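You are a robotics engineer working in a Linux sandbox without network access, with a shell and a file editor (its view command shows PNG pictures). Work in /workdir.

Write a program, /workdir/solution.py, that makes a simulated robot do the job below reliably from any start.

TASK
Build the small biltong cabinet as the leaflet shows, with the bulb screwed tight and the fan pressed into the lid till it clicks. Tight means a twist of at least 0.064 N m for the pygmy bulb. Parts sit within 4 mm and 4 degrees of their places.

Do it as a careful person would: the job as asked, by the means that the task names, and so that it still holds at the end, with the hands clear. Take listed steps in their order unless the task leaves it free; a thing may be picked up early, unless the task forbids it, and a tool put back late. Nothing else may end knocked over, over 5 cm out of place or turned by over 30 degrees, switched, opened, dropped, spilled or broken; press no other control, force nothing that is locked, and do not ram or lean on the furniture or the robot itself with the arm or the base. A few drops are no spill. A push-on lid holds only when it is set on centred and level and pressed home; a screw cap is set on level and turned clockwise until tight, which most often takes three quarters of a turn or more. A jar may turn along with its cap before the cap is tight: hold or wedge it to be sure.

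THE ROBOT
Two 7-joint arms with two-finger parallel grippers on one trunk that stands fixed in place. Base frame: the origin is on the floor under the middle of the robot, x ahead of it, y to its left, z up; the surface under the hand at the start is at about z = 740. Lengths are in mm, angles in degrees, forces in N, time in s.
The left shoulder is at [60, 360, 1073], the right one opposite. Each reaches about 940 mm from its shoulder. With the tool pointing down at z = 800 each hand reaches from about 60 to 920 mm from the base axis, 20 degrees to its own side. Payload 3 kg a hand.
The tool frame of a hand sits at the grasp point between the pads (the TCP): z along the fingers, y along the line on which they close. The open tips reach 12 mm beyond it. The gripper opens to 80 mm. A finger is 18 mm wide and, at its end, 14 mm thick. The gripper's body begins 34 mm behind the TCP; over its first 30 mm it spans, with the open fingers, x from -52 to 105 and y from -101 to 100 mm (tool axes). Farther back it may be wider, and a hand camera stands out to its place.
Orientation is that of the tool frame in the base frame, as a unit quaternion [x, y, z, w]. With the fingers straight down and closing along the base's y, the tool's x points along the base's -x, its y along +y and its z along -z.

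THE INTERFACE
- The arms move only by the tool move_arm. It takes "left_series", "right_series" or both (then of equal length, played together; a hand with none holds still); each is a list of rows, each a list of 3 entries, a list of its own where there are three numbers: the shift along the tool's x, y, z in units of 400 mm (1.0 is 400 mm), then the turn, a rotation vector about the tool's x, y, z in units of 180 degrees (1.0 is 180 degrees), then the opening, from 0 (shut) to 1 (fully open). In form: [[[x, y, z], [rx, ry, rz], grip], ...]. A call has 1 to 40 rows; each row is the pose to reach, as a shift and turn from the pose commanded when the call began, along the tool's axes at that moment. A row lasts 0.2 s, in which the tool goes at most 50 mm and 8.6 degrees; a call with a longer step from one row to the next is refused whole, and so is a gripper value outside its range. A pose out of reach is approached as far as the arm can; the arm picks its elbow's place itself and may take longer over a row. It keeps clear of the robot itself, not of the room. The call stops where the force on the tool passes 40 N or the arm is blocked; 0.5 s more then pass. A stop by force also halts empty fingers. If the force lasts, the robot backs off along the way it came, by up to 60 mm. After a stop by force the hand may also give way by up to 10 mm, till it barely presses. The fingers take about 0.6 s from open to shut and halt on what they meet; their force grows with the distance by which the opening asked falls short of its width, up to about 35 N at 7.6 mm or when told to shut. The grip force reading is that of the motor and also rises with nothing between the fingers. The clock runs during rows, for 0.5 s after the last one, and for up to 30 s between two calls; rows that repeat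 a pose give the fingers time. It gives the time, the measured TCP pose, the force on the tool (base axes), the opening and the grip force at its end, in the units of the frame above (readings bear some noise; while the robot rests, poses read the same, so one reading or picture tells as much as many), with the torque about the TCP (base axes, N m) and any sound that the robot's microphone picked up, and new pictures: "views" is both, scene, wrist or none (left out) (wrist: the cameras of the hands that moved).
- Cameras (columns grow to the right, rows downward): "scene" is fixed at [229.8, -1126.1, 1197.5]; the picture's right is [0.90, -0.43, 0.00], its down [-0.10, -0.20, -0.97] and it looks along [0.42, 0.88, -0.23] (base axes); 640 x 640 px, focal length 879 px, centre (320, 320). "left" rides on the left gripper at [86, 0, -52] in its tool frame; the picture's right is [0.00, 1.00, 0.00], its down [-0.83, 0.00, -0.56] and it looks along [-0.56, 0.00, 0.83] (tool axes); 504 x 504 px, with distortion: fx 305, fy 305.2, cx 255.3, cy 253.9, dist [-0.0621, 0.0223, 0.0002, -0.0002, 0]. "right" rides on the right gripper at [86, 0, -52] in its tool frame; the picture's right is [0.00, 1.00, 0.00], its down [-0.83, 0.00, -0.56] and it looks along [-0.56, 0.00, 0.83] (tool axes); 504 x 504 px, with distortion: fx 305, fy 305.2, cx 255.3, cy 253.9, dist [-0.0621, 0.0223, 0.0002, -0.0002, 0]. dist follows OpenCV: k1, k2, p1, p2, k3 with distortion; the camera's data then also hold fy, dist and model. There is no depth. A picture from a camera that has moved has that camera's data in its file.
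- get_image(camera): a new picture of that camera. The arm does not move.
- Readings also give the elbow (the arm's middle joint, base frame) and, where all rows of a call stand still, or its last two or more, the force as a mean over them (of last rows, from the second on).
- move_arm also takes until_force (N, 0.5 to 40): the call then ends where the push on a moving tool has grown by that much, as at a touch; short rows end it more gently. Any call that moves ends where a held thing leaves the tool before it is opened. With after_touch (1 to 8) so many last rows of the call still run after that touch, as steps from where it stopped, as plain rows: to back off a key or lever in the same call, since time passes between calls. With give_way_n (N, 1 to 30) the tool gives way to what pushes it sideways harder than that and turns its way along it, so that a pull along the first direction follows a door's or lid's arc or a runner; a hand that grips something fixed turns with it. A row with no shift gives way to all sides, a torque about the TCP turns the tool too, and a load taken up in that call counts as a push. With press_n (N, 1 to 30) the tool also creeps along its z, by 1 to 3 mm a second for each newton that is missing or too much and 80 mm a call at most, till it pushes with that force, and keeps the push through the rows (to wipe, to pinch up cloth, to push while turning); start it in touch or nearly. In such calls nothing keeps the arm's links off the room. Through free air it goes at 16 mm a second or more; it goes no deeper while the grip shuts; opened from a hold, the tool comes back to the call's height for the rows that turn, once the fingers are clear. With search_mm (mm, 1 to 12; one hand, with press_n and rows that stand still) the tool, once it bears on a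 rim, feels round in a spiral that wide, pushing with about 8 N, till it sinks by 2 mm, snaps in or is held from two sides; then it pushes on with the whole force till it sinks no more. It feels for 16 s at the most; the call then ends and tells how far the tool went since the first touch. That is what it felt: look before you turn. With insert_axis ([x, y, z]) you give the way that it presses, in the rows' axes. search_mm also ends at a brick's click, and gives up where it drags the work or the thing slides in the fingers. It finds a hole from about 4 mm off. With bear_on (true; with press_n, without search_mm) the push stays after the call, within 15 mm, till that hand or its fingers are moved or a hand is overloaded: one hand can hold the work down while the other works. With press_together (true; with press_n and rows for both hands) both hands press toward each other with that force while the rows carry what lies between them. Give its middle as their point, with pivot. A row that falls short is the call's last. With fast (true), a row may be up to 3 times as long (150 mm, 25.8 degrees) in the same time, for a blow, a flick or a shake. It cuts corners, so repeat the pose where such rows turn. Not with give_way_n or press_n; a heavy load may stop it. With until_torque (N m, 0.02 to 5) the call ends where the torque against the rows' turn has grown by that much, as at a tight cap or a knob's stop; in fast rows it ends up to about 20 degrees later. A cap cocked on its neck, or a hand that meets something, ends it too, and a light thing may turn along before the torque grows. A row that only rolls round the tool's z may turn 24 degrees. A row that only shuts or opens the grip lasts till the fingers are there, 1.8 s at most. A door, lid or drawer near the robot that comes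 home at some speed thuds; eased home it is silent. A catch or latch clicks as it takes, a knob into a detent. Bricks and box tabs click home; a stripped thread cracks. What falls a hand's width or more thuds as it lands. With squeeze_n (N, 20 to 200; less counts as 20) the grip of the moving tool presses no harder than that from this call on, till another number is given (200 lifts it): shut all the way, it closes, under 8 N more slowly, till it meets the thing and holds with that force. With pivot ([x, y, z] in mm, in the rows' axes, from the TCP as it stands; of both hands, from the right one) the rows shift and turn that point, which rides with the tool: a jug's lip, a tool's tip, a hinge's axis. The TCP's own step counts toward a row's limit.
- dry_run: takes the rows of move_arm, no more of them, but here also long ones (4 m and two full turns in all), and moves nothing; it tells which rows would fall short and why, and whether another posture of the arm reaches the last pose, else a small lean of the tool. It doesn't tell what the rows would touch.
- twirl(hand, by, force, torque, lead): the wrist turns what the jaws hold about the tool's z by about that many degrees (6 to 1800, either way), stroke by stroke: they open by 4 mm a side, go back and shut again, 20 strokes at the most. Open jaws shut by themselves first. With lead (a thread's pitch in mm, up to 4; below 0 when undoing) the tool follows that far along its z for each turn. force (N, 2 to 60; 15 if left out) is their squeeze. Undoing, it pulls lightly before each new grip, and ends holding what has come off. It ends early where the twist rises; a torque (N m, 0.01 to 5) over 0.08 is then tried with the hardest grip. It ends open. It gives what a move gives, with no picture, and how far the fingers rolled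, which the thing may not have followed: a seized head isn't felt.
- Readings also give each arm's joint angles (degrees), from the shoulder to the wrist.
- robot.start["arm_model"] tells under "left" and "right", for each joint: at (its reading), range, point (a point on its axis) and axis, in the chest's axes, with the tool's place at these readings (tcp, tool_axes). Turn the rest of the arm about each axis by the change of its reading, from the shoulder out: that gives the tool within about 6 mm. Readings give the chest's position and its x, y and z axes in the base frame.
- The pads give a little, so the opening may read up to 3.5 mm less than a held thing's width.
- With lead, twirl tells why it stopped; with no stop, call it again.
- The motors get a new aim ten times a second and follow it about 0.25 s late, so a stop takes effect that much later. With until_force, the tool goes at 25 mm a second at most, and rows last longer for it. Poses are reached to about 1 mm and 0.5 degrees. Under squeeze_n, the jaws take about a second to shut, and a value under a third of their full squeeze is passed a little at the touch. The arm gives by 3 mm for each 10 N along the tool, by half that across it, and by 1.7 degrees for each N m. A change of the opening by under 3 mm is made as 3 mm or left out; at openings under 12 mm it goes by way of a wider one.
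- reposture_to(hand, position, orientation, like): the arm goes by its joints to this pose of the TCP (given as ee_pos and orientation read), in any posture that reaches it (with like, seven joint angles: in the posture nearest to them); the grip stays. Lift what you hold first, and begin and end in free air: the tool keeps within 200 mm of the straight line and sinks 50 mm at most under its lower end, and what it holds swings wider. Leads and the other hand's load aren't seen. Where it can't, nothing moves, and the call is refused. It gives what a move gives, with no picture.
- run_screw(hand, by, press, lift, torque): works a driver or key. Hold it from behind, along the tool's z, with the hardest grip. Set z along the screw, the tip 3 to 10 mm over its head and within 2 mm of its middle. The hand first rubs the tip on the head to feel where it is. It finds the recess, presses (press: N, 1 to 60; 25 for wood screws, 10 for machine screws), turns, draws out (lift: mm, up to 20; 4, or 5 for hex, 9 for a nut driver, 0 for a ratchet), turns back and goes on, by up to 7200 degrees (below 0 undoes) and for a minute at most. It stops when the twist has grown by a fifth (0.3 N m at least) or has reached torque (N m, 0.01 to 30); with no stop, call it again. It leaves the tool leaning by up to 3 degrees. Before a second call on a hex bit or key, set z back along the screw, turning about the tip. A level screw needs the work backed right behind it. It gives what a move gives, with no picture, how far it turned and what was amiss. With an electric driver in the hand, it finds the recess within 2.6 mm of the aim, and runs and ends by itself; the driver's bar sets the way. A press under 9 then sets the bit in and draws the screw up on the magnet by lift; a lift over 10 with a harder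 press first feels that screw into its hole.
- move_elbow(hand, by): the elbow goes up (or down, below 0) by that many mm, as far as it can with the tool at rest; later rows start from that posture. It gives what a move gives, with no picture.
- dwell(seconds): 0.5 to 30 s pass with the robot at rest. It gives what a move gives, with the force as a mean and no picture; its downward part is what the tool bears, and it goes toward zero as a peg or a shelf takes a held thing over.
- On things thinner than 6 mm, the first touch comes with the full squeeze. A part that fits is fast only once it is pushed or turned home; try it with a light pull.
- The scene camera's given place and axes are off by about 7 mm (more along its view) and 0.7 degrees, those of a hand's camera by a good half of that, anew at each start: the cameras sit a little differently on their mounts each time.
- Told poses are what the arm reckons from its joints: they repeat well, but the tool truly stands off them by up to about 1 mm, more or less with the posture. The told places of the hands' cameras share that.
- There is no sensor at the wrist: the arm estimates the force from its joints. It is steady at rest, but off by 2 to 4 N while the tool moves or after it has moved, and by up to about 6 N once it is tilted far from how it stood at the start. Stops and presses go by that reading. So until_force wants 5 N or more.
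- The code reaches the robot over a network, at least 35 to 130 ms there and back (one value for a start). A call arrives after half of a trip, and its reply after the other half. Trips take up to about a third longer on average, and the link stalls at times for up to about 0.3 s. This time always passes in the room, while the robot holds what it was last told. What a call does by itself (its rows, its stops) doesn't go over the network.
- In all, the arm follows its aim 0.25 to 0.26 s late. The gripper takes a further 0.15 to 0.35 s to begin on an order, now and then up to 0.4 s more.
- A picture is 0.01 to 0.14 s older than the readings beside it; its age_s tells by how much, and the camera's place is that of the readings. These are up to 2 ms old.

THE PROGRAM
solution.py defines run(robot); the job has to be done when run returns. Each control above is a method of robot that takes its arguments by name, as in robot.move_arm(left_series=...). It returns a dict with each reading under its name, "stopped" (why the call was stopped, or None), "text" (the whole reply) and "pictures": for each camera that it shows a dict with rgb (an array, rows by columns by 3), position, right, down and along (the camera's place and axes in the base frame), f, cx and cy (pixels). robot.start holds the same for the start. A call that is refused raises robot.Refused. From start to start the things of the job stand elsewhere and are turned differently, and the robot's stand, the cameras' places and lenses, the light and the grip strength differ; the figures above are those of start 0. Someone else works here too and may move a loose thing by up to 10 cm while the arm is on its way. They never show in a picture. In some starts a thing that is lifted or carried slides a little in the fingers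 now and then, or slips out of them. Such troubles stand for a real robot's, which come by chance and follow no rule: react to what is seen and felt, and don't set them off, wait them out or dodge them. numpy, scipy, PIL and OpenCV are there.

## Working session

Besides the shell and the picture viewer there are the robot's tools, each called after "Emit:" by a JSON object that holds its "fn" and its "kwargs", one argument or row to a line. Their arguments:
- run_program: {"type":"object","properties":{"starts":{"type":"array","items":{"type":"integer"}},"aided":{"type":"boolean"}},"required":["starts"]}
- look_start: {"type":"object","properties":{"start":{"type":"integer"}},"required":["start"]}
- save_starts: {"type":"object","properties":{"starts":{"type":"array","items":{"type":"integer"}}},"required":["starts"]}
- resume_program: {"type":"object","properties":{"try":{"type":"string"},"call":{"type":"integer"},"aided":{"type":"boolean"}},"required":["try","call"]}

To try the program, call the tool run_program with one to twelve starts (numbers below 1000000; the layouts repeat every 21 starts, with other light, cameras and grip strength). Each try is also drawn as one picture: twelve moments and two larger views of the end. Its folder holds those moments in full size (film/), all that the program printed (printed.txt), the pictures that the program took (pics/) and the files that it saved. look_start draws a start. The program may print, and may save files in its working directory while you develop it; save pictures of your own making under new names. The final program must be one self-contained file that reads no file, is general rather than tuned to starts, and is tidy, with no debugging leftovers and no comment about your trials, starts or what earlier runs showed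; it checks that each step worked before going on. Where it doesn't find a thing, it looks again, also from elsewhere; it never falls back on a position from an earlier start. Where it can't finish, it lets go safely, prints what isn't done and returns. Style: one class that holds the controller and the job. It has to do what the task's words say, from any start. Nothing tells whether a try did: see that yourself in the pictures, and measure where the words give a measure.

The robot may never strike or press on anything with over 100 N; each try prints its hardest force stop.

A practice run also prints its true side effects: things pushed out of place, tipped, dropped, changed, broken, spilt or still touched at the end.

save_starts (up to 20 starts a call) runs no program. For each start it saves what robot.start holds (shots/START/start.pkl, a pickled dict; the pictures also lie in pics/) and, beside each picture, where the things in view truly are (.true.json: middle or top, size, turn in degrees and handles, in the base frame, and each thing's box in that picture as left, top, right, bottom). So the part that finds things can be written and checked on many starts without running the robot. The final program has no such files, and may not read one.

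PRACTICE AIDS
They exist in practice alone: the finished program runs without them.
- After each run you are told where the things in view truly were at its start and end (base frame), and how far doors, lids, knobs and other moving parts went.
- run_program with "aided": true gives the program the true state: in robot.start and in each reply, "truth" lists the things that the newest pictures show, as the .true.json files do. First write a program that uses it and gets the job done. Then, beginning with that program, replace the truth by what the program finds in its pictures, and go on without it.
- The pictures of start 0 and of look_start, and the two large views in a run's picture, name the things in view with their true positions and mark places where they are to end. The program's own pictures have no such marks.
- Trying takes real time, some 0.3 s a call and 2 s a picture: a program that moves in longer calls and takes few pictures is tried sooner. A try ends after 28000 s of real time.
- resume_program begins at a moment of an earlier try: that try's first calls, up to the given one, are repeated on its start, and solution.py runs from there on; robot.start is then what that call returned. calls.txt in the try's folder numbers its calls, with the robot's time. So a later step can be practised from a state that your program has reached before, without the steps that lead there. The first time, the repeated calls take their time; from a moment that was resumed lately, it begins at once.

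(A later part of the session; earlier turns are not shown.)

Emit:
{"fn": "run_program", "kwargs": {
  "starts": [63,64,65,66,67,68,69,70,71,72],
  "aided": true
}}

```text
start 63: the program ran to its end; ended at 2817 s after 1230 calls; force stops 0; side effects: none; picture: runs/034_start63/film.png
truly, at the start (base frame, mm): cabinet base middle [822.0, 193.0, 768.0], turned -79.0 degrees; grooved post middle [738.0, 417.0, 843.0], turned -90.0 degrees; grooved post middle [738.0, 353.0, 843.0], turned -90.0 degrees; grooved post middle [802.0, 417.0, 843.0], turned -90.0 degrees; grooved post middle [802.0, 353.0, 843.0], turned -90.0 degrees; clear wide panel middle [810.0, 555.0, 832.0], turned -90.0 degrees; notched end panel middle [690.0, 555.0, 832.0], turned -90.0 degrees; clear wide panel middle [870.0, 555.0, 832.0], turned -90.0 degrees; notched end panel middle [750.0, 555.0, 832.0], turned -90.0 degrees; hanging rod middle [660.0, -150.0, 764.0], turned -90.0 degrees; hanging rod middle [694.0, -150.0, 764.0], turned -90.0 degrees; hanging rod middle [730.0, -150.0, 764.0], turned -90.0 degrees; slotted drip shield middle [867.0, 5.0, 778.0], turned -105.0 degrees; cabinet lid middle [883.0, -187.0, 756.0], turned -95.0 degrees; pygmy bulb middle [670.0, 15.0, 771.0], turned -90.0 degrees; blue fan middle [746.0, -2.0, 756.0], turned -81.0 degrees
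truly, at the end (base frame, mm): cabinet base middle [598.0, 160.0, 768.0], turned -90.0 degrees; grooved post middle [658.0, 76.0, 847.0], turned -90.0 degrees; grooved post middle [538.0, 75.0, 848.0], turned -90.0 degrees; grooved post middle [658.0, 246.0, 847.0], turned -90.0 degrees; grooved post middle [538.0, 245.0, 847.0], turned -90.0 degrees; clear wide panel middle [538.0, 161.0, 859.0], turned -90.0 degrees; notched end panel middle [598.0, 75.0, 859.0], turned -180.0 degrees; clear wide panel middle [658.0, 162.0, 859.0], turned -90.0 degrees; notched end panel middle [597.0, 245.0, 859.0], turned -180.0 degrees; hanging rod middle [636.0, 138.0, 856.0], turned -96.0 degrees; hanging rod middle [694.0, -150.0, 764.0], turned -90.0 degrees; hanging rod middle [730.0, -150.0, 764.0], turned -90.0 degrees; slotted drip shield middle [598.0, 161.0, 813.0], turned -85.0 degrees; cabinet lid middle [883.0, -187.0, 756.0], turned -95.0 degrees; blue fan middle [560.0, -150.0, 756.0], turned -68.0 degrees; clear lamp glass middle [650.0, 810.0, 785.0], turned -90.0 degrees
Stopped, as no rod is to be seen. Not done: rod, rod, rod, lid, fan.

start 64: the program ran to its end; ended at 1802 s after 874 calls; force stops 0; side effects: none; picture: runs/034_start64/film.png
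truly, at the start (base frame, mm): cabinet base middle [742.0, 207.0, 768.0], turned -97.0 degrees; grooved post middle [738.0, 417.0, 843.0], turned -90.0 degrees; grooved post middle [738.0, 353.0, 843.0], turned -90.0 degrees; grooved post middle [802.0, 417.0, 843.0], turned -90.0 degrees; grooved post middle [802.0, 353.0, 843.0], turned -90.0 degrees; clear wide panel middle [810.0, 555.0, 832.0], turned -90.0 degrees; notched end panel middle [690.0, 555.0, 832.0], turned -90.0 degrees; clear wide panel middle [870.0, 555.0, 832.0], turned -90.0 degrees; notched end panel middle [750.0, 555.0, 832.0], turned -90.0 degrees; hanging rod middle [660.0, -150.0, 764.0], turned -90.0 degrees; hanging rod middle [694.0, -150.0, 764.0], turned -90.0 degrees; hanging rod middle [730.0, -150.0, 764.0], turned -90.0 degrees; slotted drip shield middle [891.0, 120.0, 778.0], turned -118.0 degrees; cabinet lid middle [848.0, -145.0, 756.0], turned -94.0 degrees; pygmy bulb middle [670.0, 15.0, 771.0], turned -90.0 degrees; blue fan middle [746.0, 22.0, 756.0], turned -65.0 degrees
truly, at the end (base frame, mm): cabinet base middle [599.0, 161.0, 768.0], turned -90.0 degrees; grooved post middle [659.0, 73.0, 848.0], turned -90.0 degrees; grooved post middle [538.0, 74.0, 848.0], turned -90.0 degrees; grooved post middle [659.0, 246.0, 848.0], turned -90.0 degrees; grooved post middle [539.0, 246.0, 847.0], turned -91.0 degrees; clear wide panel middle [538.0, 161.0, 859.0], turned 90.0 degrees; notched end panel middle [597.0, 73.0, 859.0], turned 179.0 degrees; clear wide panel middle [658.0, 162.0, 859.0], turned 90.0 degrees; notched end panel middle [598.0, 246.0, 859.0], turned -180.0 degrees; hanging rod middle [629.0, 157.0, 928.0], turned -90.0 degrees; hanging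 rod middle [598.0, 160.0, 928.0], turned -90.0 degrees; hanging rod middle [567.0, 158.0, 928.0], turned -90.0 degrees; slotted drip shield middle [599.0, 161.0, 813.0], turned -118.0 degrees; cabinet lid middle [664.0, 64.0, 936.0], turned -93.0 degrees; blue fan middle [559.0, -150.0, 756.0], turned -95.0 degrees; clear lamp glass middle [650.0, 810.0, 785.0], turned -90.0 degrees
Stopped, as no lid is to be seen. Not done: lid, fan.

start 65: the program ran to its end; ended at 1816 s after 837 calls; force stops 2, the hardest at 42 N; side effects: none; picture: runs/034_start65/film.png
truly, at the start (base frame, mm): cabinet base middle [754.0, 204.0, 768.0], turned -95.0 degrees; grooved post middle [738.0, 417.0, 843.0], turned -90.0 degrees; grooved post middle [738.0, 353.0, 843.0], turned -90.0 degrees; grooved post middle [802.0, 417.0, 843.0], turned -90.0 degrees; grooved post middle [802.0, 353.0, 843.0], turned -90.0 degrees; clear wide panel middle [810.0, 555.0, 832.0], turned -90.0 degrees; notched end panel middle [690.0, 555.0, 832.0], turned -90.0 degrees; clear wide panel middle [870.0, 555.0, 832.0], turned -90.0 degrees; notched end panel middle [750.0, 555.0, 832.0], turned -90.0 degrees; hanging rod middle [660.0, -150.0, 764.0], turned -90.0 degrees; hanging rod middle [694.0, -150.0, 764.0], turned -90.0 degrees; hanging rod middle [730.0, -150.0, 764.0], turned -90.0 degrees; slotted drip shield middle [854.0, 9.0, 778.0], turned -85.0 degrees; cabinet lid middle [857.0, -169.0, 756.0], turned -88.0 degrees; pygmy bulb middle [670.0, 15.0, 771.0], turned -90.0 degrees; blue fan middle [772.0, 42.0, 756.0], turned -82.0 degrees
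truly, at the end (base frame, mm): cabinet base middle [596.0, 159.0, 768.0], turned -91.0 degrees; grooved post middle [655.0, 74.0, 847.0], turned -91.0 degrees; grooved post middle [535.0, 75.0, 847.0], turned -91.0 degrees; grooved post middle [537.0, 245.0, 847.0], turned -91.0 degrees; grooved post middle [657.0, 244.0, 847.0], turned -91.0 degrees; clear wide panel middle [810.0, 555.0, 832.0], turned -90.0 degrees; notched end panel middle [740.0, 190.0, 763.0], turned 105.0 degrees; clear wide panel middle [870.0, 555.0, 832.0], turned -90.0 degrees; notched end panel middle [750.0, 555.0, 832.0], turned -90.0 degrees; hanging rod middle [658.0, -114.0, 764.0], turned -90.0 degrees; hanging rod middle [696.0, -113.0, 764.0], turned -90.0 degrees; hanging rod middle [730.0, -150.0, 764.0], turned -90.0 degrees; slotted drip shield middle [596.0, 159.0, 813.0], turned -66.0 degrees; cabinet lid middle [857.0, -169.0, 756.0], turned -88.0 degrees; blue fan middle [560.0, -150.0, 756.0], turned -177.0 degrees; clear lamp glass middle [650.0, 810.0, 785.0], turned -90.0 degrees
Stopped, as no end panel is to be seen. Not done: end panel, end panel, clear panel, clear panel, rod, rod, rod, lid, fan.

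start 66: the program ran to its end; ended at 464 s after 200 calls; force stops 0; side effects: none; picture: runs/034_start66/film.png
truly, at the start (base frame, mm): cabinet base middle [787.0, 185.0, 768.0], turned -101.0 degrees; grooved post middle [738.0, 417.0, 843.0], turned -90.0 degrees; grooved post middle [738.0, 353.0, 843.0], turned -90.0 degrees; grooved post middle [802.0, 417.0, 843.0], turned -90.0 degrees; grooved post middle [802.0, 353.0, 843.0], turned -90.0 degrees; clear wide panel middle [810.0, 555.0, 832.0], turned -90.0 degrees; notched end panel middle [690.0, 555.0, 832.0], turned -90.0 degrees; clear wide panel middle [870.0, 555.0, 832.0], turned -90.0 degrees; notched end panel middle [750.0, 555.0, 832.0], turned -90.0 degrees; hanging rod middle [660.0, -150.0, 764.0], turned -90.0 degrees; hanging rod middle [694.0, -150.0, 764.0], turned -90.0 degrees; hanging rod middle [730.0, -150.0, 764.0], turned -90.0 degrees; slotted drip shield middle [837.0, 5.0, 778.0], turned -95.0 degrees; cabinet lid middle [854.0, -158.0, 756.0], turned -88.0 degrees; pygmy bulb middle [670.0, 15.0, 771.0], turned -90.0 degrees; blue fan middle [741.0, 17.0, 756.0], turned -95.0 degrees
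truly, at the end (base frame, mm): cabinet base middle [598.0, 161.0, 768.0], turned -90.0 degrees; grooved post middle [737.0, 418.0, 843.0], turned -91.0 degrees; grooved post middle [765.0, 453.0, 778.0], turned 90.0 degrees; grooved post middle [811.0, 417.0, 844.0], turned -90.0 degrees; grooved post middle [802.0, 353.0, 843.0], turned -90.0 degrees; clear wide panel middle [810.0, 555.0, 832.0], turned -90.0 degrees; notched end panel middle [690.0, 555.0, 832.0], turned -90.0 degrees; clear wide panel middle [870.0, 555.0, 832.0], turned -90.0 degrees; notched end panel middle [750.0, 555.0, 832.0], turned -90.0 degrees; hanging rod middle [660.0, -150.0, 764.0], turned -90.0 degrees; hanging rod middle [694.0, -150.0, 764.0], turned -90.0 degrees; hanging rod middle [730.0, -150.0, 764.0], turned -90.0 degrees; slotted drip shield middle [598.0, 161.0, 813.0], turned -85.0 degrees; cabinet lid middle [854.0, -158.0, 756.0], turned -88.0 degrees; blue fan middle [558.0, -150.0, 756.0], turned -106.0 degrees; clear lamp glass middle [650.0, 810.0, 785.0], turned -90.0 degrees
Stopped, as the post can't be reached. Not done: post, post, post, post, end panel, end panel, clear panel, clear panel, rod, rod, rod, lid, fan.

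start 67: the program ran to its end; ended at 7068 s after 3162 calls; force stops 0; side effects: none; picture: runs/034_start67/film.png
truly, at the start (base frame, mm): cabinet base middle [764.0, 183.0, 768.0], turned -87.0 degrees; grooved post middle [738.0, 417.0, 843.0], turned -90.0 degrees; grooved post middle [738.0, 353.0, 843.0], turned -90.0 degrees; grooved post middle [802.0, 417.0, 843.0], turned -90.0 degrees; grooved post middle [802.0, 353.0, 843.0], turned -90.0 degrees; clear wide panel middle [810.0, 555.0, 832.0], turned -90.0 degrees; notched end panel middle [690.0, 555.0, 832.0], turned -90.0 degrees; clear wide panel middle [870.0, 555.0, 832.0], turned -90.0 degrees; notched end panel middle [750.0, 555.0, 832.0], turned -90.0 degrees; hanging rod middle [660.0, -150.0, 764.0], turned -90.0 degrees; hanging rod middle [694.0, -150.0, 764.0], turned -90.0 degrees; hanging rod middle [730.0, -150.0, 764.0], turned -90.0 degrees; slotted drip shield middle [885.0, 15.0, 778.0], turned -86.0 degrees; cabinet lid middle [856.0, -172.0, 756.0], turned -87.0 degrees; pygmy bulb middle [670.0, 15.0, 771.0], turned -90.0 degrees; blue fan middle [737.0, 28.0, 756.0], turned -88.0 degrees
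truly, at the end (base frame, mm): cabinet base middle [599.0, 161.0, 768.0], turned -90.0 degrees; grooved post middle [658.0, 75.0, 848.0], turned -90.0 degrees; grooved post middle [538.0, 75.0, 848.0], turned -90.0 degrees; grooved post middle [659.0, 246.0, 847.0], turned -90.0 degrees; grooved post middle [539.0, 247.0, 847.0], turned -90.0 degrees; clear wide panel middle [538.0, 160.0, 859.0], turned -90.0 degrees; notched end panel middle [597.0, 74.0, 859.0], turned -179.0 degrees; clear wide panel middle [659.0, 162.0, 859.0], turned -90.0 degrees; notched end panel middle [600.0, 246.0, 859.0], turned 180.0 degrees; hanging rod middle [629.0, 160.0, 928.0], turned -91.0 degrees; hanging rod middle [598.0, 161.0, 928.0], turned -91.0 degrees; hanging rod middle [555.0, 160.0, 837.0], turned -90.0 degrees; slotted drip shield middle [599.0, 161.0, 813.0], turned -87.0 degrees; cabinet lid middle [856.0, -172.0, 756.0], turned -87.0 degrees; blue fan middle [560.0, -151.0, 756.0], turned -98.0 degrees; clear lamp glass middle [650.0, 810.0, 785.0], turned -90.0 degrees
Stopped, as no rod is to be seen. Not done: rod, lid, fan.

start 68: the program ran to its end; ended at 1202 s after 554 calls; force stops 0; side effects: bb side0 on the floor; picture: runs/034_start68/film.png
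truly, at the start (base frame, mm): cabinet base middle [821.0, 187.0, 768.0], turned -102.0 degrees; grooved post middle [738.0, 417.0, 843.0], turned -90.0 degrees; grooved post middle [738.0, 353.0, 843.0], turned -90.0 degrees; grooved post middle [802.0, 417.0, 843.0], turned -90.0 degrees; grooved post middle [802.0, 353.0, 843.0], turned -90.0 degrees; clear wide panel middle [810.0, 555.0, 832.0], turned -90.0 degrees; notched end panel middle [690.0, 555.0, 832.0], turned -90.0 degrees; clear wide panel middle [870.0, 555.0, 832.0], turned -90.0 degrees; notched end panel middle [750.0, 555.0, 832.0], turned -90.0 degrees; hanging rod middle [660.0, -150.0, 764.0], turned -90.0 degrees; hanging rod middle [694.0, -150.0, 764.0], turned -90.0 degrees; hanging rod middle [730.0, -150.0, 764.0], turned -90.0 degrees; slotted drip shield middle [844.0, 19.0, 778.0], turned -84.0 degrees; cabinet lid middle [863.0, -152.0, 756.0], turned -77.0 degrees; pygmy bulb middle [670.0, 15.0, 771.0], turned -90.0 degrees; blue fan middle [747.0, 11.0, 756.0], turned -83.0 degrees
truly, at the end (base frame, mm): cabinet base middle [598.0, 160.0, 768.0], turned -90.0 degrees; grooved post middle [657.0, 75.0, 847.0], turned -90.0 degrees; grooved post middle [537.0, 76.0, 847.0], turned -91.0 degrees; grooved post middle [658.0, 245.0, 848.0], turned -90.0 degrees; grooved post middle [539.0, 245.0, 847.0], turned -91.0 degrees; clear wide panel middle [810.0, 555.0, 832.0], turned -90.0 degrees; clear wide panel middle [870.0, 555.0, 832.0], turned -90.0 degrees; notched end panel middle [750.0, 555.0, 832.0], turned -90.0 degrees; hanging rod middle [660.0, -150.0, 764.0], turned -90.0 degrees; hanging rod middle [694.0, -150.0, 764.0], turned -90.0 degrees; hanging rod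 middle [730.0, -150.0, 764.0], turned -90.0 degrees; slotted drip shield middle [598.0, 161.0, 813.0], turned -74.0 degrees; cabinet lid middle [863.0, -152.0, 756.0], turned -77.0 degrees; blue fan middle [560.0, -150.0, 756.0], turned -94.0 degrees; clear lamp glass middle [650.0, 810.0, 785.0], turned -90.0 degrees
Stopped, as no end panel is to be seen. Not done: end panel, end panel, clear panel, clear panel, rod, rod, rod, lid, fan.

start 69: the program ran to its end; ended at 1330 s after 619 calls; force stops 0; side effects: bb window0 on the floor; picture: runs/034_start69/film.png
truly, at the start (base frame, mm): cabinet base middle [794.0, 180.0, 768.0], turned -97.0 degrees; grooved post middle [738.0, 417.0, 843.0], turned -90.0 degrees; grooved post middle [738.0, 353.0, 843.0], turned -90.0 degrees; grooved post middle [802.0, 417.0, 843.0], turned -90.0 degrees; grooved post middle [802.0, 353.0, 843.0], turned -90.0 degrees; clear wide panel middle [810.0, 555.0, 832.0], turned -90.0 degrees; notched end panel middle [690.0, 555.0, 832.0], turned -90.0 degrees; clear wide panel middle [870.0, 555.0, 832.0], turned -90.0 degrees; notched end panel middle [750.0, 555.0, 832.0], turned -90.0 degrees; hanging rod middle [660.0, -150.0, 764.0], turned -90.0 degrees; hanging rod middle [694.0, -150.0, 764.0], turned -90.0 degrees; hanging rod middle [730.0, -150.0, 764.0], turned -90.0 degrees; slotted drip shield middle [873.0, -29.0, 778.0], turned -75.0 degrees; cabinet lid middle [856.0, -198.0, 756.0], turned -92.0 degrees; pygmy bulb middle [670.0, 15.0, 771.0], turned -90.0 degrees; blue fan middle [789.0, -23.0, 756.0], turned -102.0 degrees
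truly, at the end (base frame, mm): cabinet base middle [598.0, 157.0, 768.0], turned -89.0 degrees; grooved post middle [659.0, 73.0, 847.0], turned -88.0 degrees; grooved post middle [539.0, 71.0, 847.0], turned -89.0 degrees; grooved post middle [535.0, 241.0, 847.0], turned -89.0 degrees; grooved post middle [655.0, 243.0, 847.0], turned -89.0 degrees; clear wide panel middle [354.0, 1045.0, 2.0], turned -91.0 degrees; notched end panel middle [598.0, 72.0, 859.0], turned -179.0 degrees; clear wide panel middle [870.0, 555.0, 832.0], turned -90.0 degrees; notched end panel middle [595.0, 242.0, 859.0], turned -179.0 degrees; hanging rod middle [660.0, -150.0, 764.0], turned -90.0 degrees; hanging rod middle [694.0, -150.0, 764.0], turned -90.0 degrees; hanging rod middle [730.0, -150.0, 764.0], turned -90.0 degrees; slotted drip shield middle [598.0, 156.0, 813.0], turned -54.0 degrees; cabinet lid middle [856.0, -198.0, 756.0], turned -92.0 degrees; blue fan middle [559.0, -150.0, 756.0], turned -108.0 degrees; clear lamp glass middle [650.0, 810.0, 785.0], turned -90.0 degrees
Stopped, as no clear panel is to be seen. Not done: clear panel, clear panel, rod, rod, rod, lid, fan.

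start 70: the program ran to its end; ended at 1235 s after 553 calls; force stops 0; side effects: bb window0 on the floor; picture: runs/034_start70/film.png
truly, at the start (base frame, mm): cabinet base middle [812.0, 190.0, 768.0], turned -77.0 degrees; grooved post middle [738.0, 417.0, 843.0], turned -90.0 degrees; grooved post middle [738.0, 353.0, 843.0], turned -90.0 degrees; grooved post middle [802.0, 417.0, 843.0], turned -90.0 degrees; grooved post middle [802.0, 353.0, 843.0], turned -90.0 degrees; clear wide panel middle [810.0, 555.0, 832.0], turned -90.0 degrees; notched end panel middle [690.0, 555.0, 832.0], turned -90.0 degrees; clear wide panel middle [870.0, 555.0, 832.0], turned -90.0 degrees; notched end panel middle [750.0, 555.0, 832.0], turned -90.0 degrees; hanging rod middle [660.0, -150.0, 764.0], turned -90.0 degrees; hanging rod middle [694.0, -150.0, 764.0], turned -90.0 degrees; hanging rod middle [730.0, -150.0, 764.0], turned -90.0 degrees; slotted drip shield middle [860.0, -17.0, 778.0], turned -98.0 degrees; cabinet lid middle [876.0, -179.0, 756.0], turned -90.0 degrees; pygmy bulb middle [670.0, 15.0, 771.0], turned -90.0 degrees; blue fan middle [645.0, 109.0, 756.0], turned -68.0 degrees
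truly, at the end (base frame, mm): cabinet base middle [599.0, 160.0, 768.0], turned -93.0 degrees; grooved post middle [655.0, 72.0, 847.0], turned -93.0 degrees; grooved post middle [535.0, 78.0, 847.0], turned -93.0 degrees; grooved post middle [664.0, 241.0, 847.0], turned -93.0 degrees; grooved post middle [544.0, 247.0, 847.0], turned -92.0 degrees; clear wide panel middle [353.0, 35.0, 2.0], turned -167.0 degrees; notched end panel middle [595.0, 74.0, 859.0], turned 177.0 degrees; clear wide panel middle [870.0, 555.0, 832.0], turned -90.0 degrees; notched end panel middle [603.0, 245.0, 859.0], turned 177.0 degrees; hanging rod middle [660.0, -150.0, 764.0], turned -90.0 degrees; hanging rod middle [694.0, -150.0, 764.0], turned -90.0 degrees; hanging rod middle [730.0, -150.0, 764.0], turned -90.0 degrees; slotted drip shield middle [599.0, 159.0, 813.0], turned -71.0 degrees; cabinet lid middle [876.0, -179.0, 756.0], turned -90.0 degrees; blue fan middle [560.0, -150.0, 756.0], turned -98.0 degrees
Stopped, as no clear panel is to be seen. Not done: clear panel, clear panel, rod, rod, rod, lid, fan.

start 71: the program ran to its end; ended at 1009 s after 446 calls; force stops 0; side effects: bb side0 on the floor; picture: runs/034_start71/film.png
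truly, at the start (base frame, mm): cabinet base middle [768.0, 183.0, 768.0], turned -80.0 degrees; grooved post middle [738.0, 417.0, 843.0], turned -90.0 degrees; grooved post middle [738.0, 353.0, 843.0], turned -90.0 degrees; grooved post middle [802.0, 417.0, 843.0], turned -90.0 degrees; grooved post middle [802.0, 353.0, 843.0], turned -90.0 degrees; clear wide panel middle [810.0, 555.0, 832.0], turned -90.0 degrees; notched end panel middle [690.0, 555.0, 832.0], turned -90.0 degrees; clear wide panel middle [870.0, 555.0, 832.0], turned -90.0 degrees; notched end panel middle [750.0, 555.0, 832.0], turned -90.0 degrees; hanging rod middle [660.0, -150.0, 764.0], turned -90.0 degrees; hanging rod middle [694.0, -150.0, 764.0], turned -90.0 degrees; hanging rod middle [730.0, -150.0, 764.0], turned -90.0 degrees; slotted drip shield middle [868.0, 5.0, 778.0], turned -112.0 degrees; cabinet lid middle [860.0, -155.0, 756.0], turned -90.0 degrees; pygmy bulb middle [670.0, 15.0, 771.0], turned -90.0 degrees; blue fan middle [772.0, 9.0, 756.0], turned -83.0 degrees
truly, at the end (base frame, mm): cabinet base middle [599.0, 160.0, 768.0], turned -90.0 degrees; grooved post middle [658.0, 74.0, 847.0], turned -90.0 degrees; grooved post middle [538.0, 75.0, 847.0], turned -90.0 degrees; grooved post middle [659.0, 244.0, 847.0], turned -91.0 degrees; grooved post middle [539.0, 245.0, 847.0], turned -90.0 degrees; clear wide panel middle [810.0, 555.0, 832.0], turned -90.0 degrees; clear wide panel middle [870.0, 555.0, 832.0], turned -90.0 degrees; notched end panel middle [750.0, 555.0, 832.0], turned -90.0 degrees; hanging rod middle [660.0, -150.0, 764.0], turned -90.0 degrees; hanging rod middle [694.0, -150.0, 764.0], turned -90.0 degrees; hanging rod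 middle [730.0, -150.0, 764.0], turned -90.0 degrees; slotted drip shield middle [599.0, 160.0, 813.0], turned -93.0 degrees; cabinet lid middle [860.0, -155.0, 756.0], turned -90.0 degrees; blue fan middle [559.0, -150.0, 756.0], turned -93.0 degrees; clear lamp glass middle [650.0, 810.0, 785.0], turned -90.0 degrees
Stopped, as no end panel is to be seen. Not done: end panel, end panel, clear panel, clear panel, rod, rod, rod, lid, fan.

start 72: the program ran to its end; ended at 7532 s after 3441 calls; force stops 0; side effects: none; picture: runs/034_start72/film.png
truly, at the start (base frame, mm): cabinet base middle [734.0, 173.0, 768.0], turned -93.0 degrees; grooved post middle [738.0, 417.0, 843.0], turned -90.0 degrees; grooved post middle [738.0, 353.0, 843.0], turned -90.0 degrees; grooved post middle [802.0, 417.0, 843.0], turned -90.0 degrees; grooved post middle [802.0, 353.0, 843.0], turned -90.0 degrees; clear wide panel middle [810.0, 555.0, 832.0], turned -90.0 degrees; notched end panel middle [690.0, 555.0, 832.0], turned -90.0 degrees; clear wide panel middle [870.0, 555.0, 832.0], turned -90.0 degrees; notched end panel middle [750.0, 555.0, 832.0], turned -90.0 degrees; hanging rod middle [660.0, -150.0, 764.0], turned -90.0 degrees; hanging rod middle [694.0, -150.0, 764.0], turned -90.0 degrees; hanging rod middle [730.0, -150.0, 764.0], turned -90.0 degrees; slotted drip shield middle [885.0, -17.0, 778.0], turned -73.0 degrees; cabinet lid middle [867.0, -204.0, 756.0], turned -89.0 degrees; pygmy bulb middle [670.0, 15.0, 771.0], turned -90.0 degrees; blue fan middle [790.0, 21.0, 756.0], turned -83.0 degrees
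truly, at the end (base frame, mm): cabinet base middle [595.0, 159.0, 768.0], turned -89.0 degrees; grooved post middle [657.0, 75.0, 847.0], turned -89.0 degrees; grooved post middle [537.0, 73.0, 847.0], turned -89.0 degrees; grooved post middle [654.0, 245.0, 847.0], turned -89.0 degrees; grooved post middle [534.0, 243.0, 847.0], turned -89.0 degrees; clear wide panel middle [843.0, 546.0, 849.0], turned 90.0 degrees; notched end panel middle [596.0, 74.0, 859.0], turned -179.0 degrees; clear wide panel middle [873.0, 555.0, 832.0], turned -90.0 degrees; notched end panel middle [594.0, 244.0, 859.0], turned -179.0 degrees; hanging rod middle [660.0, -150.0, 764.0], turned -90.0 degrees; hanging rod middle [694.0, -150.0, 764.0], turned -90.0 degrees; hanging rod middle [730.0, -150.0, 764.0], turned -90.0 degrees; cabinet lid middle [867.0, -204.0, 756.0], turned -89.0 degrees; blue fan middle [558.0, -150.0, 756.0], turned -93.0 degrees; clear lamp glass middle [650.0, 810.0, 785.0], turned -90.0 degrees
Stopped, as the clear panel can't be taken. Not done: clear panel, clear panel, rod, rod, rod, lid, fan.
```

```bash
cd /workdir; python3 dev/drops.py 034 430
```

```text
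## 034_start63 Stopped, as no rod is to be seen. Not done: rod, rod, rod, lid, fan.
   clear_site 150 : Gr0/c0 f223 put([,560,-150,,756]|0)0 FELL z804 (622,-104,756,0) v39c([,623,-104,,755]|1)0.83T Gr1/c3 put([,560,-150,,756]|0)0
   post : Gl0/c13 f107 FELL z810 (771,339,868,0) v55c([771,339,868]|0)0.70T Gl0/c0
   post : Gl0/c2 pick failed Gl0/c0
   clear panel : Gl0/c21 f355 FELL z823 (703,359,769,72) v77c([703,359,768]|109)0.65T nograsp drag [427] REPOSTURE [-68 v83c([585,432,741]|91)0.48F v94c([947,456,830]|0)0.16F v97c([934,576,778]|68)0.12F v100c([931,576,757]|67)0.14F v108c([929,527,828]|2)0.20F v111c([930,670,796]|9)0.16F v114c([917,707,795]|11)0.15F nograsp drag v123c([544,496,742]|90)0.53T Gl83/c62
   clear panel : Gl7/c39 f453 FELL z821 (721,350,773,90) v133c([720,350,773]|90)0.59T nograsp drag v139c([591,425,740]|89)0.50F v142c([586,422,748]|83)0.48F v153c([592,335,733]|91)0.18F [758] REPOSTURE [-55 v161c([594,419,750]|93)0.51F v167c([592,426,730]|96)0.34F nograsp drag v173c([549,496,741]|91)0.49F v184c([553,494,733]|88)0.50F v192c([545,537,798]|33)0.13F [912] REPOSTURE [-64 v198c([586,496,734]|85)0.23F Gl84/c67
   rod : Gr0/c79 f440 FELL z984 (636,138,856,129) [988] REPOSTURE [64. v208c([576,328,971]|0)0.11F [1011] REPOSTURE [-3 v211c([574,,42,978]|32)0.18F v214c([630,157,913]|25)0.23F v220c([,697,-150,,747]|13)0.43F v223c([,694,-166,,767]|21)0.45F v226c([686,-76,762]|12)0.29F [1088] REPOSTURE [-1 v234c([649,,-4,829]|69)0.19F v237c([,694,-141,,768]|57)0.15F v240c([,699,-180,,741]|23)0.21F v248c([,739,-176,,742]|16)0.20F v251c([,698,-145,,734]
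## 034_start64 Stopped, as no lid is to be seen. Not done: lid, fan.
   post : Gl0/c13 f126 [161] REPOSTURE [-79 FELL z811 (725,295,838,0) v41c([725,295,837]|0)0.69T Gl0/c20
   clear panel : Gl0/c21 !the clear panel doesn't go in. put([810,555,832]|0)5 Gl0/c21
   rod : Gr0/c80 f178 FELL z817 (610,-47,746,9) v100c([611,-47,746]|10)0.76T Gr0/c13
   lid : Gr12/c6 f556 FELL z984 (664,69,943,30) [677] REPOSTURE [-69 v119c([,537,,102,1017]|43)0.25F [694] REPOSTURE [-45 v122c([610,133,985]|45)0.16F v125c([,586,,148,1010]|46)0.18F [710] REPOSTURE [-56 v131c([736,,57,841]|54)0.08F v134c([591,,61,922]|84)0.32F v137c([699,,66,856]|44)0.15F v145c([703,120,907]|70)0.26F v148c([,680,-185,,791]|93)0.12F v151c([694,377,786]|88)0.32F v159c([,968,-319,,839]|103)0.12F v162c([696,,82,860]|103)0
## 034_start65 Stopped, as no end panel is to be seen. Not done: end panel, end panel
   clear_site 150 : Gr9/c16 f122 put([,560,-150,,756]|0)9 FELL z792 (720,-6,756,0) v39c([720,,-6,756]|1)0.83T Gr1/c9 put([,560,-150,,756]|0)0
   post : Gl0/c13 f216 FELL z810 (701,275,838,0) v52c([701,275,837]|0)0.70T Gl0/c1
   post : Gl0/c0 f276 FELL z814 (657,244,848,0) v66c([657,244,847]|0)0.72T Gl0/c12
   end panel : Gl0/c20 f663 FELL z980 (740,190,763,102) v79c([,819,-120,,757]|95)0.36F v82c([,784,-123,,755]|87)0.22F v85c([,769,-126,,809]|51)0.19F v93c([770,414,768]|90)0.40F v96c([,709,-135,,767]|89)0.26F v99c([,656,-118,,826]|7)0.21F v107c([,719,-165,,760]|96)0.44F v110c([,779,-147,,762]|86)0.27F v113c([,720,-165,,744]|83)0.35F [559] REPOSTURE [-45 v119c([572,181,738]|92)0.44F v122c([809,562,751]|66)0.27F v125c([821,563,742]|62)0.14F nog
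## 034_start66 Stopped, as the post can't be reached. Not done: post, post, post, pos
   post : Gl0/c13 f88 FELL z810 (765,453,778,102),(811,417,844,7) v41c([767,451,771]|73)0.64T nograsp drag
## 034_start67 Stopped, as no rod is to be seen. Not done: rod, lid, fan.
   shield : Gl42/c45 !the shield doesn't go in. put([884,,15,774]|0)42 Gl42/c43 !the shield doesn't go in. put([883,,16,774]|0)43 Gl42/c42
   end panel : Gl0/c20 f360 FELL z823 (638,284,824,0) v79c([637,284,823]|0)0.55T nograsp drag v85c([629,372,741]|90)0.68T nograsp [548] REPOSTURE [-67 drag [560] REPOSTURE [-12 v91c([563,449,741]|90)0.65T nograsp [581] REPOSTURE [-60 drag v97c([549,502,740]|90)0.60T nograsp drag v103c([542,500,741]|90)0.55T Gl90/c50
   end panel : Gl0/c21 f15 FELL z748 (750,548,832,0) v113c([749,548,830]|0)0.53F v116c([769,355,766]|91)0.31F v119c([761,546,761]|94)0.29F v125c([638,,,1,961]|119)0.08F v133c([,709,-134,,767]|88)0.34F v136c([769,415,767]|91)0.35F v139c([757,558,721]|93)0.36F v147c([,719,-165,,760]|96)0.44F v150c([,777,-151,,766]|81)0.19F v153c([,714,-156,,759]|96)0.31F [869] REPOSTURE [-13 v159c([602,211,735]|89)0.40F v162c([563,152,780]|86)0.27F v165c([713,
   clear panel : Gl0/c21 REALSLIP FELL z824 (645,591,820,90) [1649] REPOSTURE [-6 v331c([846,541,839]|0)0.27F v334c([854,545,834]|5)0.43F v337c([646,586,813]|0)0.55T nograsp drag v343c([554,597,741]|90)0.50F v346c([843,559,810]|10)0.07F [1735] REPOSTURE [-7 v349c([557,601,732]|94)0.53F v360c([549,592,757]|89)0.31F v363c([925,575,756]|64)0.13F v366c([923,576,792]|64)0.12F [1824] REPOSTURE [-1 v374c([950,481,828]|1)0.25F v377c([556,592,752]|99)0
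   clear panel : Gl7/c37 f615 FELL z981 (671,345,838,104) v491c([669,342,833]|14)0.52F v494c([643,339,838]|24)0.38F v497c([666,327,837]|15)0.40F v508c([676,356,822]|8)0.38F v516c([669,366,827]|14)0.36F v519c([711,374,817]|23)0.17F v522c([709,355,839]|29)0.25F v528c([657,338,836]|17)0.49F v531c([689,348,836]|17)0.36F v534c([749,335,760]|103)0.14F nograsp drag v540c([571,384,741]|90)0.51F v551c([521,372,796]|56)0.12F v559c([568,389,734]|86)0.50F
   rod : Gr0/c144 f540 FELL z815 (662,-45,764,15) [2883] REPOSTURE [69 v620c([662,-44,764]|12)0.77T Gr11/c13
   rod : Gr0/c64 f533 FELL z985 (555,160,837,79) v630c([587,167,956]|21)0.40F [2949] REPOSTURE [-4 v633c([630,107,906]|14)0.30F v636c([616,153,951]|28)0.28F v642c([511,,95,836]|61)0.09F [2991] REPOSTURE [-3 v645c([588,,,0,763]|13)0.09F v653c([647,,-4,835]|69)0.15F v656c([687,,19,716]|3)0.13F v659c([702,375,793]|66)0.17F v667c([588,,62,773]|10)0.08F v670c([652,,,0,806]|65)0.29F v673c([,743,-213,,744]|7)0.42F [3127] REPOSTURE [-4 v679c([
## 034_start68 Stopped, as no end panel is to be seen. Not done: end panel, end panel
   clear_site 150 : Gr0/c0 f65 put([,560,-150,,756]|0)0 FELL z779 (734,-1,756,0) v39c([734,,-1,755]|0)0.83T Gr0/c0 put([,560,-150,,756]|0)0
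   post : Gl0/c1 f132 FELL z810 (756,362,869,0) v58c([756,362,868]|0)0.66T Gl0/c0
   end panel : Gl0/c20 f710 REALSLIP FELL z823 (-204,228,28,80) [343] REPOSTURE [-69 v68c([624,181,774]|89)0.27F v71c([767,413,775]|85)0.40F [369] REPOSTURE [-95 v74c([571,182,779]|85)0.38F [378] REPOSTURE [-44 v80c([,733,,-33,1001]|66)0.05F v88c([,725,-161,,742]|76)0.26F v91c([,721,-135,,763]|93)0.18F v94c([,706,-139,,743]|82)0.23F v102c([,777,-137,,768]|85)0.26F v105c([,775,-138,,775]|73)0.19F v108c([,726,-158,,757]|84)0.29F [515] REPOSTUR
## 034_start69 Stopped, as no clear panel is to be seen. Not done: clear panel, clear
   clear_site 150 : Gr6/c8 f53 put([,560,-150,,756]|0)6 FELL z780 (788,-24,756,0) v40c([789,-25,756]|0)0.80T Gr6/c6 put([,560,-150,,756]|0)6
   post : Gl0/c14 f219 FELL z810 (705,273,838,0) v53c([705,272,837]|0)0.73T Gl0/c1
   post : Gl0/c13 f44 FELL z786 (801,353,843,0) v63c([802,352,838]|0)0.66T Gl0/c12
   post : Gl0/c0 f264 [341] REPOSTURE [-49 FELL z817 (655,243,847,0) [375] REPOSTURE [-62 v74c([656,242,847]|0)0.76T Gl0/c14
   clear panel : Gl0/c21 f723 FELL z981 (354,1045,2,90) [479] REPOSTURE [-10 [492] REPOSTURE [-34 v100c([948,457,831]|1)0.20F v103c([925,573,786]|66)0.15F v106c([938,508,829]|2)0.21F v114c([885,641,798]|35)0.05F v117c([887,551,809]|1)0.27F v120c([929,670,806]|2)0.17F
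## 034_start70 Stopped, as no clear panel is to be seen. Not done: clear panel, clear
   clear_site 40 : Gr9/c7 pick failed v13c([600,172,753]|1)0.86T Gr0/c0 f107 FELL z741 (594,177,756,0) v21c([594,177,753]|1)0.85T Gr0/c0 put([,560,-150,,756]|0)0
   post : Gl0/c13 f194 FELL z810 (708,291,838,0) v60c([708,292,838]|0)0.72T Gl0/c1
   clear panel : Gl0/c21 f674 FELL z980 (353,35,2,90) [423] REPOSTURE [-35 [445] REPOSTURE [-10 v92c([940,505,830]|2)0.20F v95c([948,459,831]|0)0.18F v98c([942,443,831]|0)0.18F v106c([929,523,819]|6)0.19F v109c([927,534,831]|0)0.23F v112c([935,525,829]|0)0.20F
## 034_start71 Stopped, as no end panel is to be seen. Not done: end panel, end panel
   end panel : Gl0/c20 f596 FELL z980 (-15,319,27,77) v56c([771,415,769]|91)0.40F v64c([,722,-136,,762]|91)0.36F v67c([,772,-139,,773]|86)0.21F v70c([,728,-151,,738]|67)0.27F v78c([755,559,739]|90)0.37F v81c([,708,-166,,746]|85)0.32F v84c([,722,-164,,760]|89)0.34F v90c([757,558,762]|64)0.17F v93c([733,553,799]|50)0.13F v96c([815,568,742]|59)0.24F
## 034_start72 Stopped, as the clear panel can't be taken. Not done: clear panel, cle
   bulb : Gr0/c3 FELL z744 (669,15,772,2) v31c([670,,16,771]|0)0.84T Gr1/c4
   shield : Gr42/c34 FELL z803 (868,-8,778,0) v42c([869,,-7,775]|1)0.87T Gr43/c23
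   post : Gl0/c13 f38 FELL z746 (738,353,844,0) v56c([738,353,843]|0)0.75T Gl0/c14
   post : Gl0/c0 f25 [338] REPOSTURE [-49 FELL z747 (801,418,843,0) v72c([801,418,839]|0)0.66T Gl0/c0
   end panel : Gl0/c20 f66 FELL z788 (690,554,832,0) v82c([690,554,832]|0)0.56T nograsp drag [444] REPOSTURE [-80 v88c([690,554,832]|0)0.57T Gl0/c22
   end panel : Gl0/c21 f176 FELL z824 (569,539,742,90) [512] REPOSTURE [-71 v99c([569,539,741]|90)0.54T nograsp drag [554] REPOSTURE [-80 v105c([798,386,752]|101)0.25F v108c([541,501,742]|90)0.47F v111c([762,553,754]|108)0.30F v117c([643,-48,937]|118)0.14F v125c([,783,-151,,764]|87)0.25F v128c([,702,-144,,779]|16)0.22F v131c([,651,-122,,817]|6)0.19F v139c([754,558,741]|90)0.36F v142c([,780,-181,,767]|81)0.21F v145c([,791,-181,,762]|86)0.22F 
   clear panel : Gl0/c21 f393 FELL z824 (640,369,824,0) v167c([640,369,824]|0)0.53T Gl0/c9 REALSLIP FELL z816 (711,532,776,90) v174c([711,532,775]|90)0.62T nograsp drag [898] REPOSTURE [-68 v180c([583,465,741]|89)0.53F v183c([820,545,839]|42)0.03F [931] REPOSTURE [-69 v194c([949,459,831]|1)0.18F v197c([918,572,795]|67)0.10F v200c([938,510,827]|3)0.19F v208c([591,469,736]|95)0.52F v211c([928,527,833]|0)0.21F v214c([917,591,796]|52)0.11F v220c([
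```

```bash
cd /workdir/runs; f(){ sed 's/  */ /g; s/\[ /[/g' | cut -c1-165; }; awk '/install clear panel/{c++} c==1' 034_start64/log.txt | grep -v "between_supp\|see_cabinet" | head -26 | f; echo; awk '/install clear panel/{c++} c==1' 034_start64/log.txt | grep "between_supp\|see_cabinet" | head -6 | f; echo ======; awk '/install shield/{c++} c==1' 034_start67/log.txt | head -22 | f
```

```text
== [344] t=757 real=1117 install clear panel J [-49 2 61] [1 -32 -7]
 grasp clear panel left [810.4 508.5 893.5 -0. 0. 90.5] cost 21 over -34 dry 1
 v62 see_loose clear panel q0.37 at [810.2 554.7 748. ] d [0.1 1.2 0. ] [-0. 0. -0.3] err [0.2 -0.3 -0. ] tilt 0 dyaw 0.1
 [350] t=770 jaws 0 -> 4.0 [810.3 509.7 894.2]
 [353] t=777 DRIFT clear panel [5.3 0. 3.6] tilt 4 at [659.0, 533.0, 880.0] tcp [659.3 496.6 968.7] w 3.6
 v63 see_load clear panel q 0.39 0.49 0.49 0.49 0.35 0.37 0.36 d [-3. -0. -23.3] [-0.1 0.7 0. ] err [0.6 -4.1 3.6] tilt 3 dyaw 0.1
 lined up in 3 [-0.07, -0.24, 177.89] [-0.14, 0.27, 0.09]
 sink to 161.0 F7: 169.6 True [0.8 -0.2] [-0.7, -0.6, -0.8]
 v64 see_load clear panel q 0.47 d [-0.3 0. 0.1] [-0. -0. 0.] err [-0.3 -4. 4. ] tilt 3 dyaw -0.1
 v65 see_load clear panel q 0.53 0.53 0.53 0.53 0.33 0.38 0.33 d [-0. -0. -0.2] [-0. 0.5 0. ] err [-0.4 -3.7 3.3] tilt 3 dyaw 0.0
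 lined up in 4 [0.49, -0.12, 177.15] [-0.09, -0.3, -0.08]
 sink to 161.0 F7: 170.5 True [-0.1 0.6] [-0.4, -0.6, 1.1]
 v66 see_load clear panel q 0.44 d [0.3 0. 0.1] [0. 0.2 0. ] err [0.9 -3.7 2.8] tilt 3 dyaw -0.1
 [381] t=825 DRIFT clear panel [4.3 -0.4 3.4] tilt 6 at [508.0, 169.0, 1059.0] tcp [507.9 203.5 1150.2] w 3.6
 v67 see_load clear panel q 0.52 0.5 0.5 d [0.8 0. 0.3] [-0.1 0.1 0. ] err [0.1 -8.2 5.8] tilt 6 dyaw -0.2
 lined up in 2 [-0.57, 0.02, 177.1] [0.0, -0.13, 0.31]
 sink to 161.0 F7: 170.1 True [-0.2 0.8] [-0.4, -0.2, 0.1]
 v68 see_load clear panel q 0.51 0.44 0.44 0.43 d [0.2 0. 0.3] [-0.1 0.2 0. ] err [0.1 -8.3 6. ] tilt 5 dyaw 0.3
 v69 see_load clear panel q 0.55 0.53 0.53 0.53 0.53 0.52 d [-0.5 0.1 0.2] [-0. 0.2 -0. ] err [0.4 -6.7 6.7] tilt 5 dyaw -0.1
 lined up in 2 [-0.59, 0.05, 177.96] [-0.22, 0.02, 0.34]
 sink to 161.0 F7: 170.4 True [-1.2 0.7] [-0.8, -0.5, -0.9]
 v70 see_load clear panel q 0.52 0.44 0.44 0.45 d [0.5 -0. 0.1] [-0.1 -0.1 0. ] err [0.4 -8.8 6.1] tilt 5 dyaw 0.2
 v71 see_load clear panel q 0.59 0.54 0.55 0.55 d [-0.6 0. 0.5] [0.1 0.5 -0. ] err [0.6 -6.6 6.8] tilt 5 dyaw -0.3
 lined up in 3 [-0.15, -0.33, 177.54] [-0.09, 0.23, 0.16]
 sink to 161.0 F7: 170.3 True [-1.2 1.3] [0.0, 0.2, 1.3]
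 v72 see_load clear panel q 0.5 0.4 0.39 0.39 d [0.4 -0. 0. ] [-0.1 -0. -0. ] err [0.5 -7.6 5.9] tilt 5 dyaw 0.1

 v63 see_cabinet frame q0.49 at [598.5 161.4 739.9] d [-0.1 0.6 0.1] [0. -0. 0.] 
 v63 between_supports post top q0.55 at [538.5 246.3 749.9] d [0. -0.1 -0. ] [0. 0. 0.] err [-0.5 0.3 0.4] tilt 0 dyaw -0.0
 v63 between_supports post top q0.46 at [538.3 76.5 749.9] d [-0.1 0.1 0. ] [-0. -0. -0.] err [0.3 0.5 0.4] tilt 0 dyaw -0.0
 v65 see_cabinet frame q0.49 at [598.3 161. 739.8] d [-0.2 -0.4 -0.1] [0. 0. 0.] 
 v65 between_supports post top q0.55 at [538.2 245.9 749.9] d [-0. -0.1 -0. ] [0. 0. 0.] err [-0.8 -0.1 0.4] tilt 0 dyaw -0.0
 v65 between_supports post top q0.50 at [538.2 76.2 749.9] d [-0.1 0.3 -0. ] [-0. -0. -0.] err [0.2 0.2 0.4] tilt 0 dyaw -0.0
======
== [107] t=300 real=552 install shield J [-51 -28 21] [32 49 17]
 grasp shield left [886.1 14.4 803. -14.4 -39.5 -200. ] cost 45 over 1 dry 0
 v28 see_loose shield q0.74 at [884.3 14.9 740. ] d [-1.8 0.5 0. ] [0. 0. 0.] err [-0.7 -0.1 0.5] tilt 0
 v29 close_in shield q0.86 at [884.5 14.8 739.8] d [0.2 -0.2 -0.2] [-0. 0. 0.] err [-0.5 -0.2 0.3] tilt 0
 [117] t=325 jaws 0 -> 56.2 [884.4 15.7 803.2]
 v30 see_load shield q 0.94 0.94 0.29 0.17 d [-0.5 0. -0.5] [-0. -0.3 -0. ] err [-0.2 -0.4 -0. ] tilt 0
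 v30 see_cabinet base q0.92 at [598. 162.2 738.9] d [-0.5 0.8 -1.6] [0. 0. -0.1] err [-1. 1.2 -0.6] tilt 0 dyaw -0.2
 lined up in 2 [0.45, 0.23, 12.88] [0.18, -0.05, -0.15]
 [132] SHORT move_arm [598.6, 161.7, 844.7] [20.2, 29.7, 0.1, 141.2, 0.2, -32.7, -180.4] 
 sink to -0.5 F7: 6.2 False [0.5 -0.3] [2.8, 0.2, 1.9]
 v31 see_load shield q 0.94 0.94 0.22 0.15 d [0. 0. -0.] [-0. -0. -0.] err [-0.5 -0.4 0.8] tilt 1
 v31 see_cabinet base q0.92 at [597.7 161.2 738.9] d [-0.3 -1. -1.7] [0. 0. -0.] err [-1.3 0.2 -0.6] tilt 0 dyaw -0.2
 lined up in 2 [0.35, -0.13, 13.97] [-0.1, -0.22, -0.11]
 [139] SHORT move_arm [597.4, 161.4, 852.4] [22.2, 28.7, -2.3, 141.9, -1.8, -33.1, -177.9] 
 sink to -0.5 F7: 13.9 False [0.4 -0.1] [0.1, -0.3, -0.5]
 v32 see_load shield q 0.94 0.94 0.25 0.22 d [0. 0. 0.] [-0. -0. -0.] err [-1. -0.7 0.5] tilt 0
 v32 see_cabinet base q0.93 at [597.6 161.4 738.8] d [-0.1 0.2 -1.7] [0. 0. -0.] err [-1.4 0.4 -0.7] tilt 0 dyaw -0.2
 lined up in 2 [-0.66, 0.02, 13.98] [-0.01, -0.26, 0.33]
 [146] SHORT move_arm [599.0, 161.2, 846.3] [20.8, 29.6, -0.2, 141.3, 1.0, -33.0, -180.4] 
 sink to -0.5 F7: 7.8 False [1.7 -0. ] [0.6, 1.7, 0.7]
 v33 see_load shield q 0.94 0.94 0.25 0.2 d [0. -0. -0.] [-0. -0.1 -0. ] err [-0.6 -0.8 0.4] tilt 0
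 v33 see_cabinet base q0.93 at [597.8 161. 738.6] d [0.2 -0.3 -1.9] [0. 0. -0.] err [-1.2 0. -0.9] tilt 0 dyaw -0.2
```

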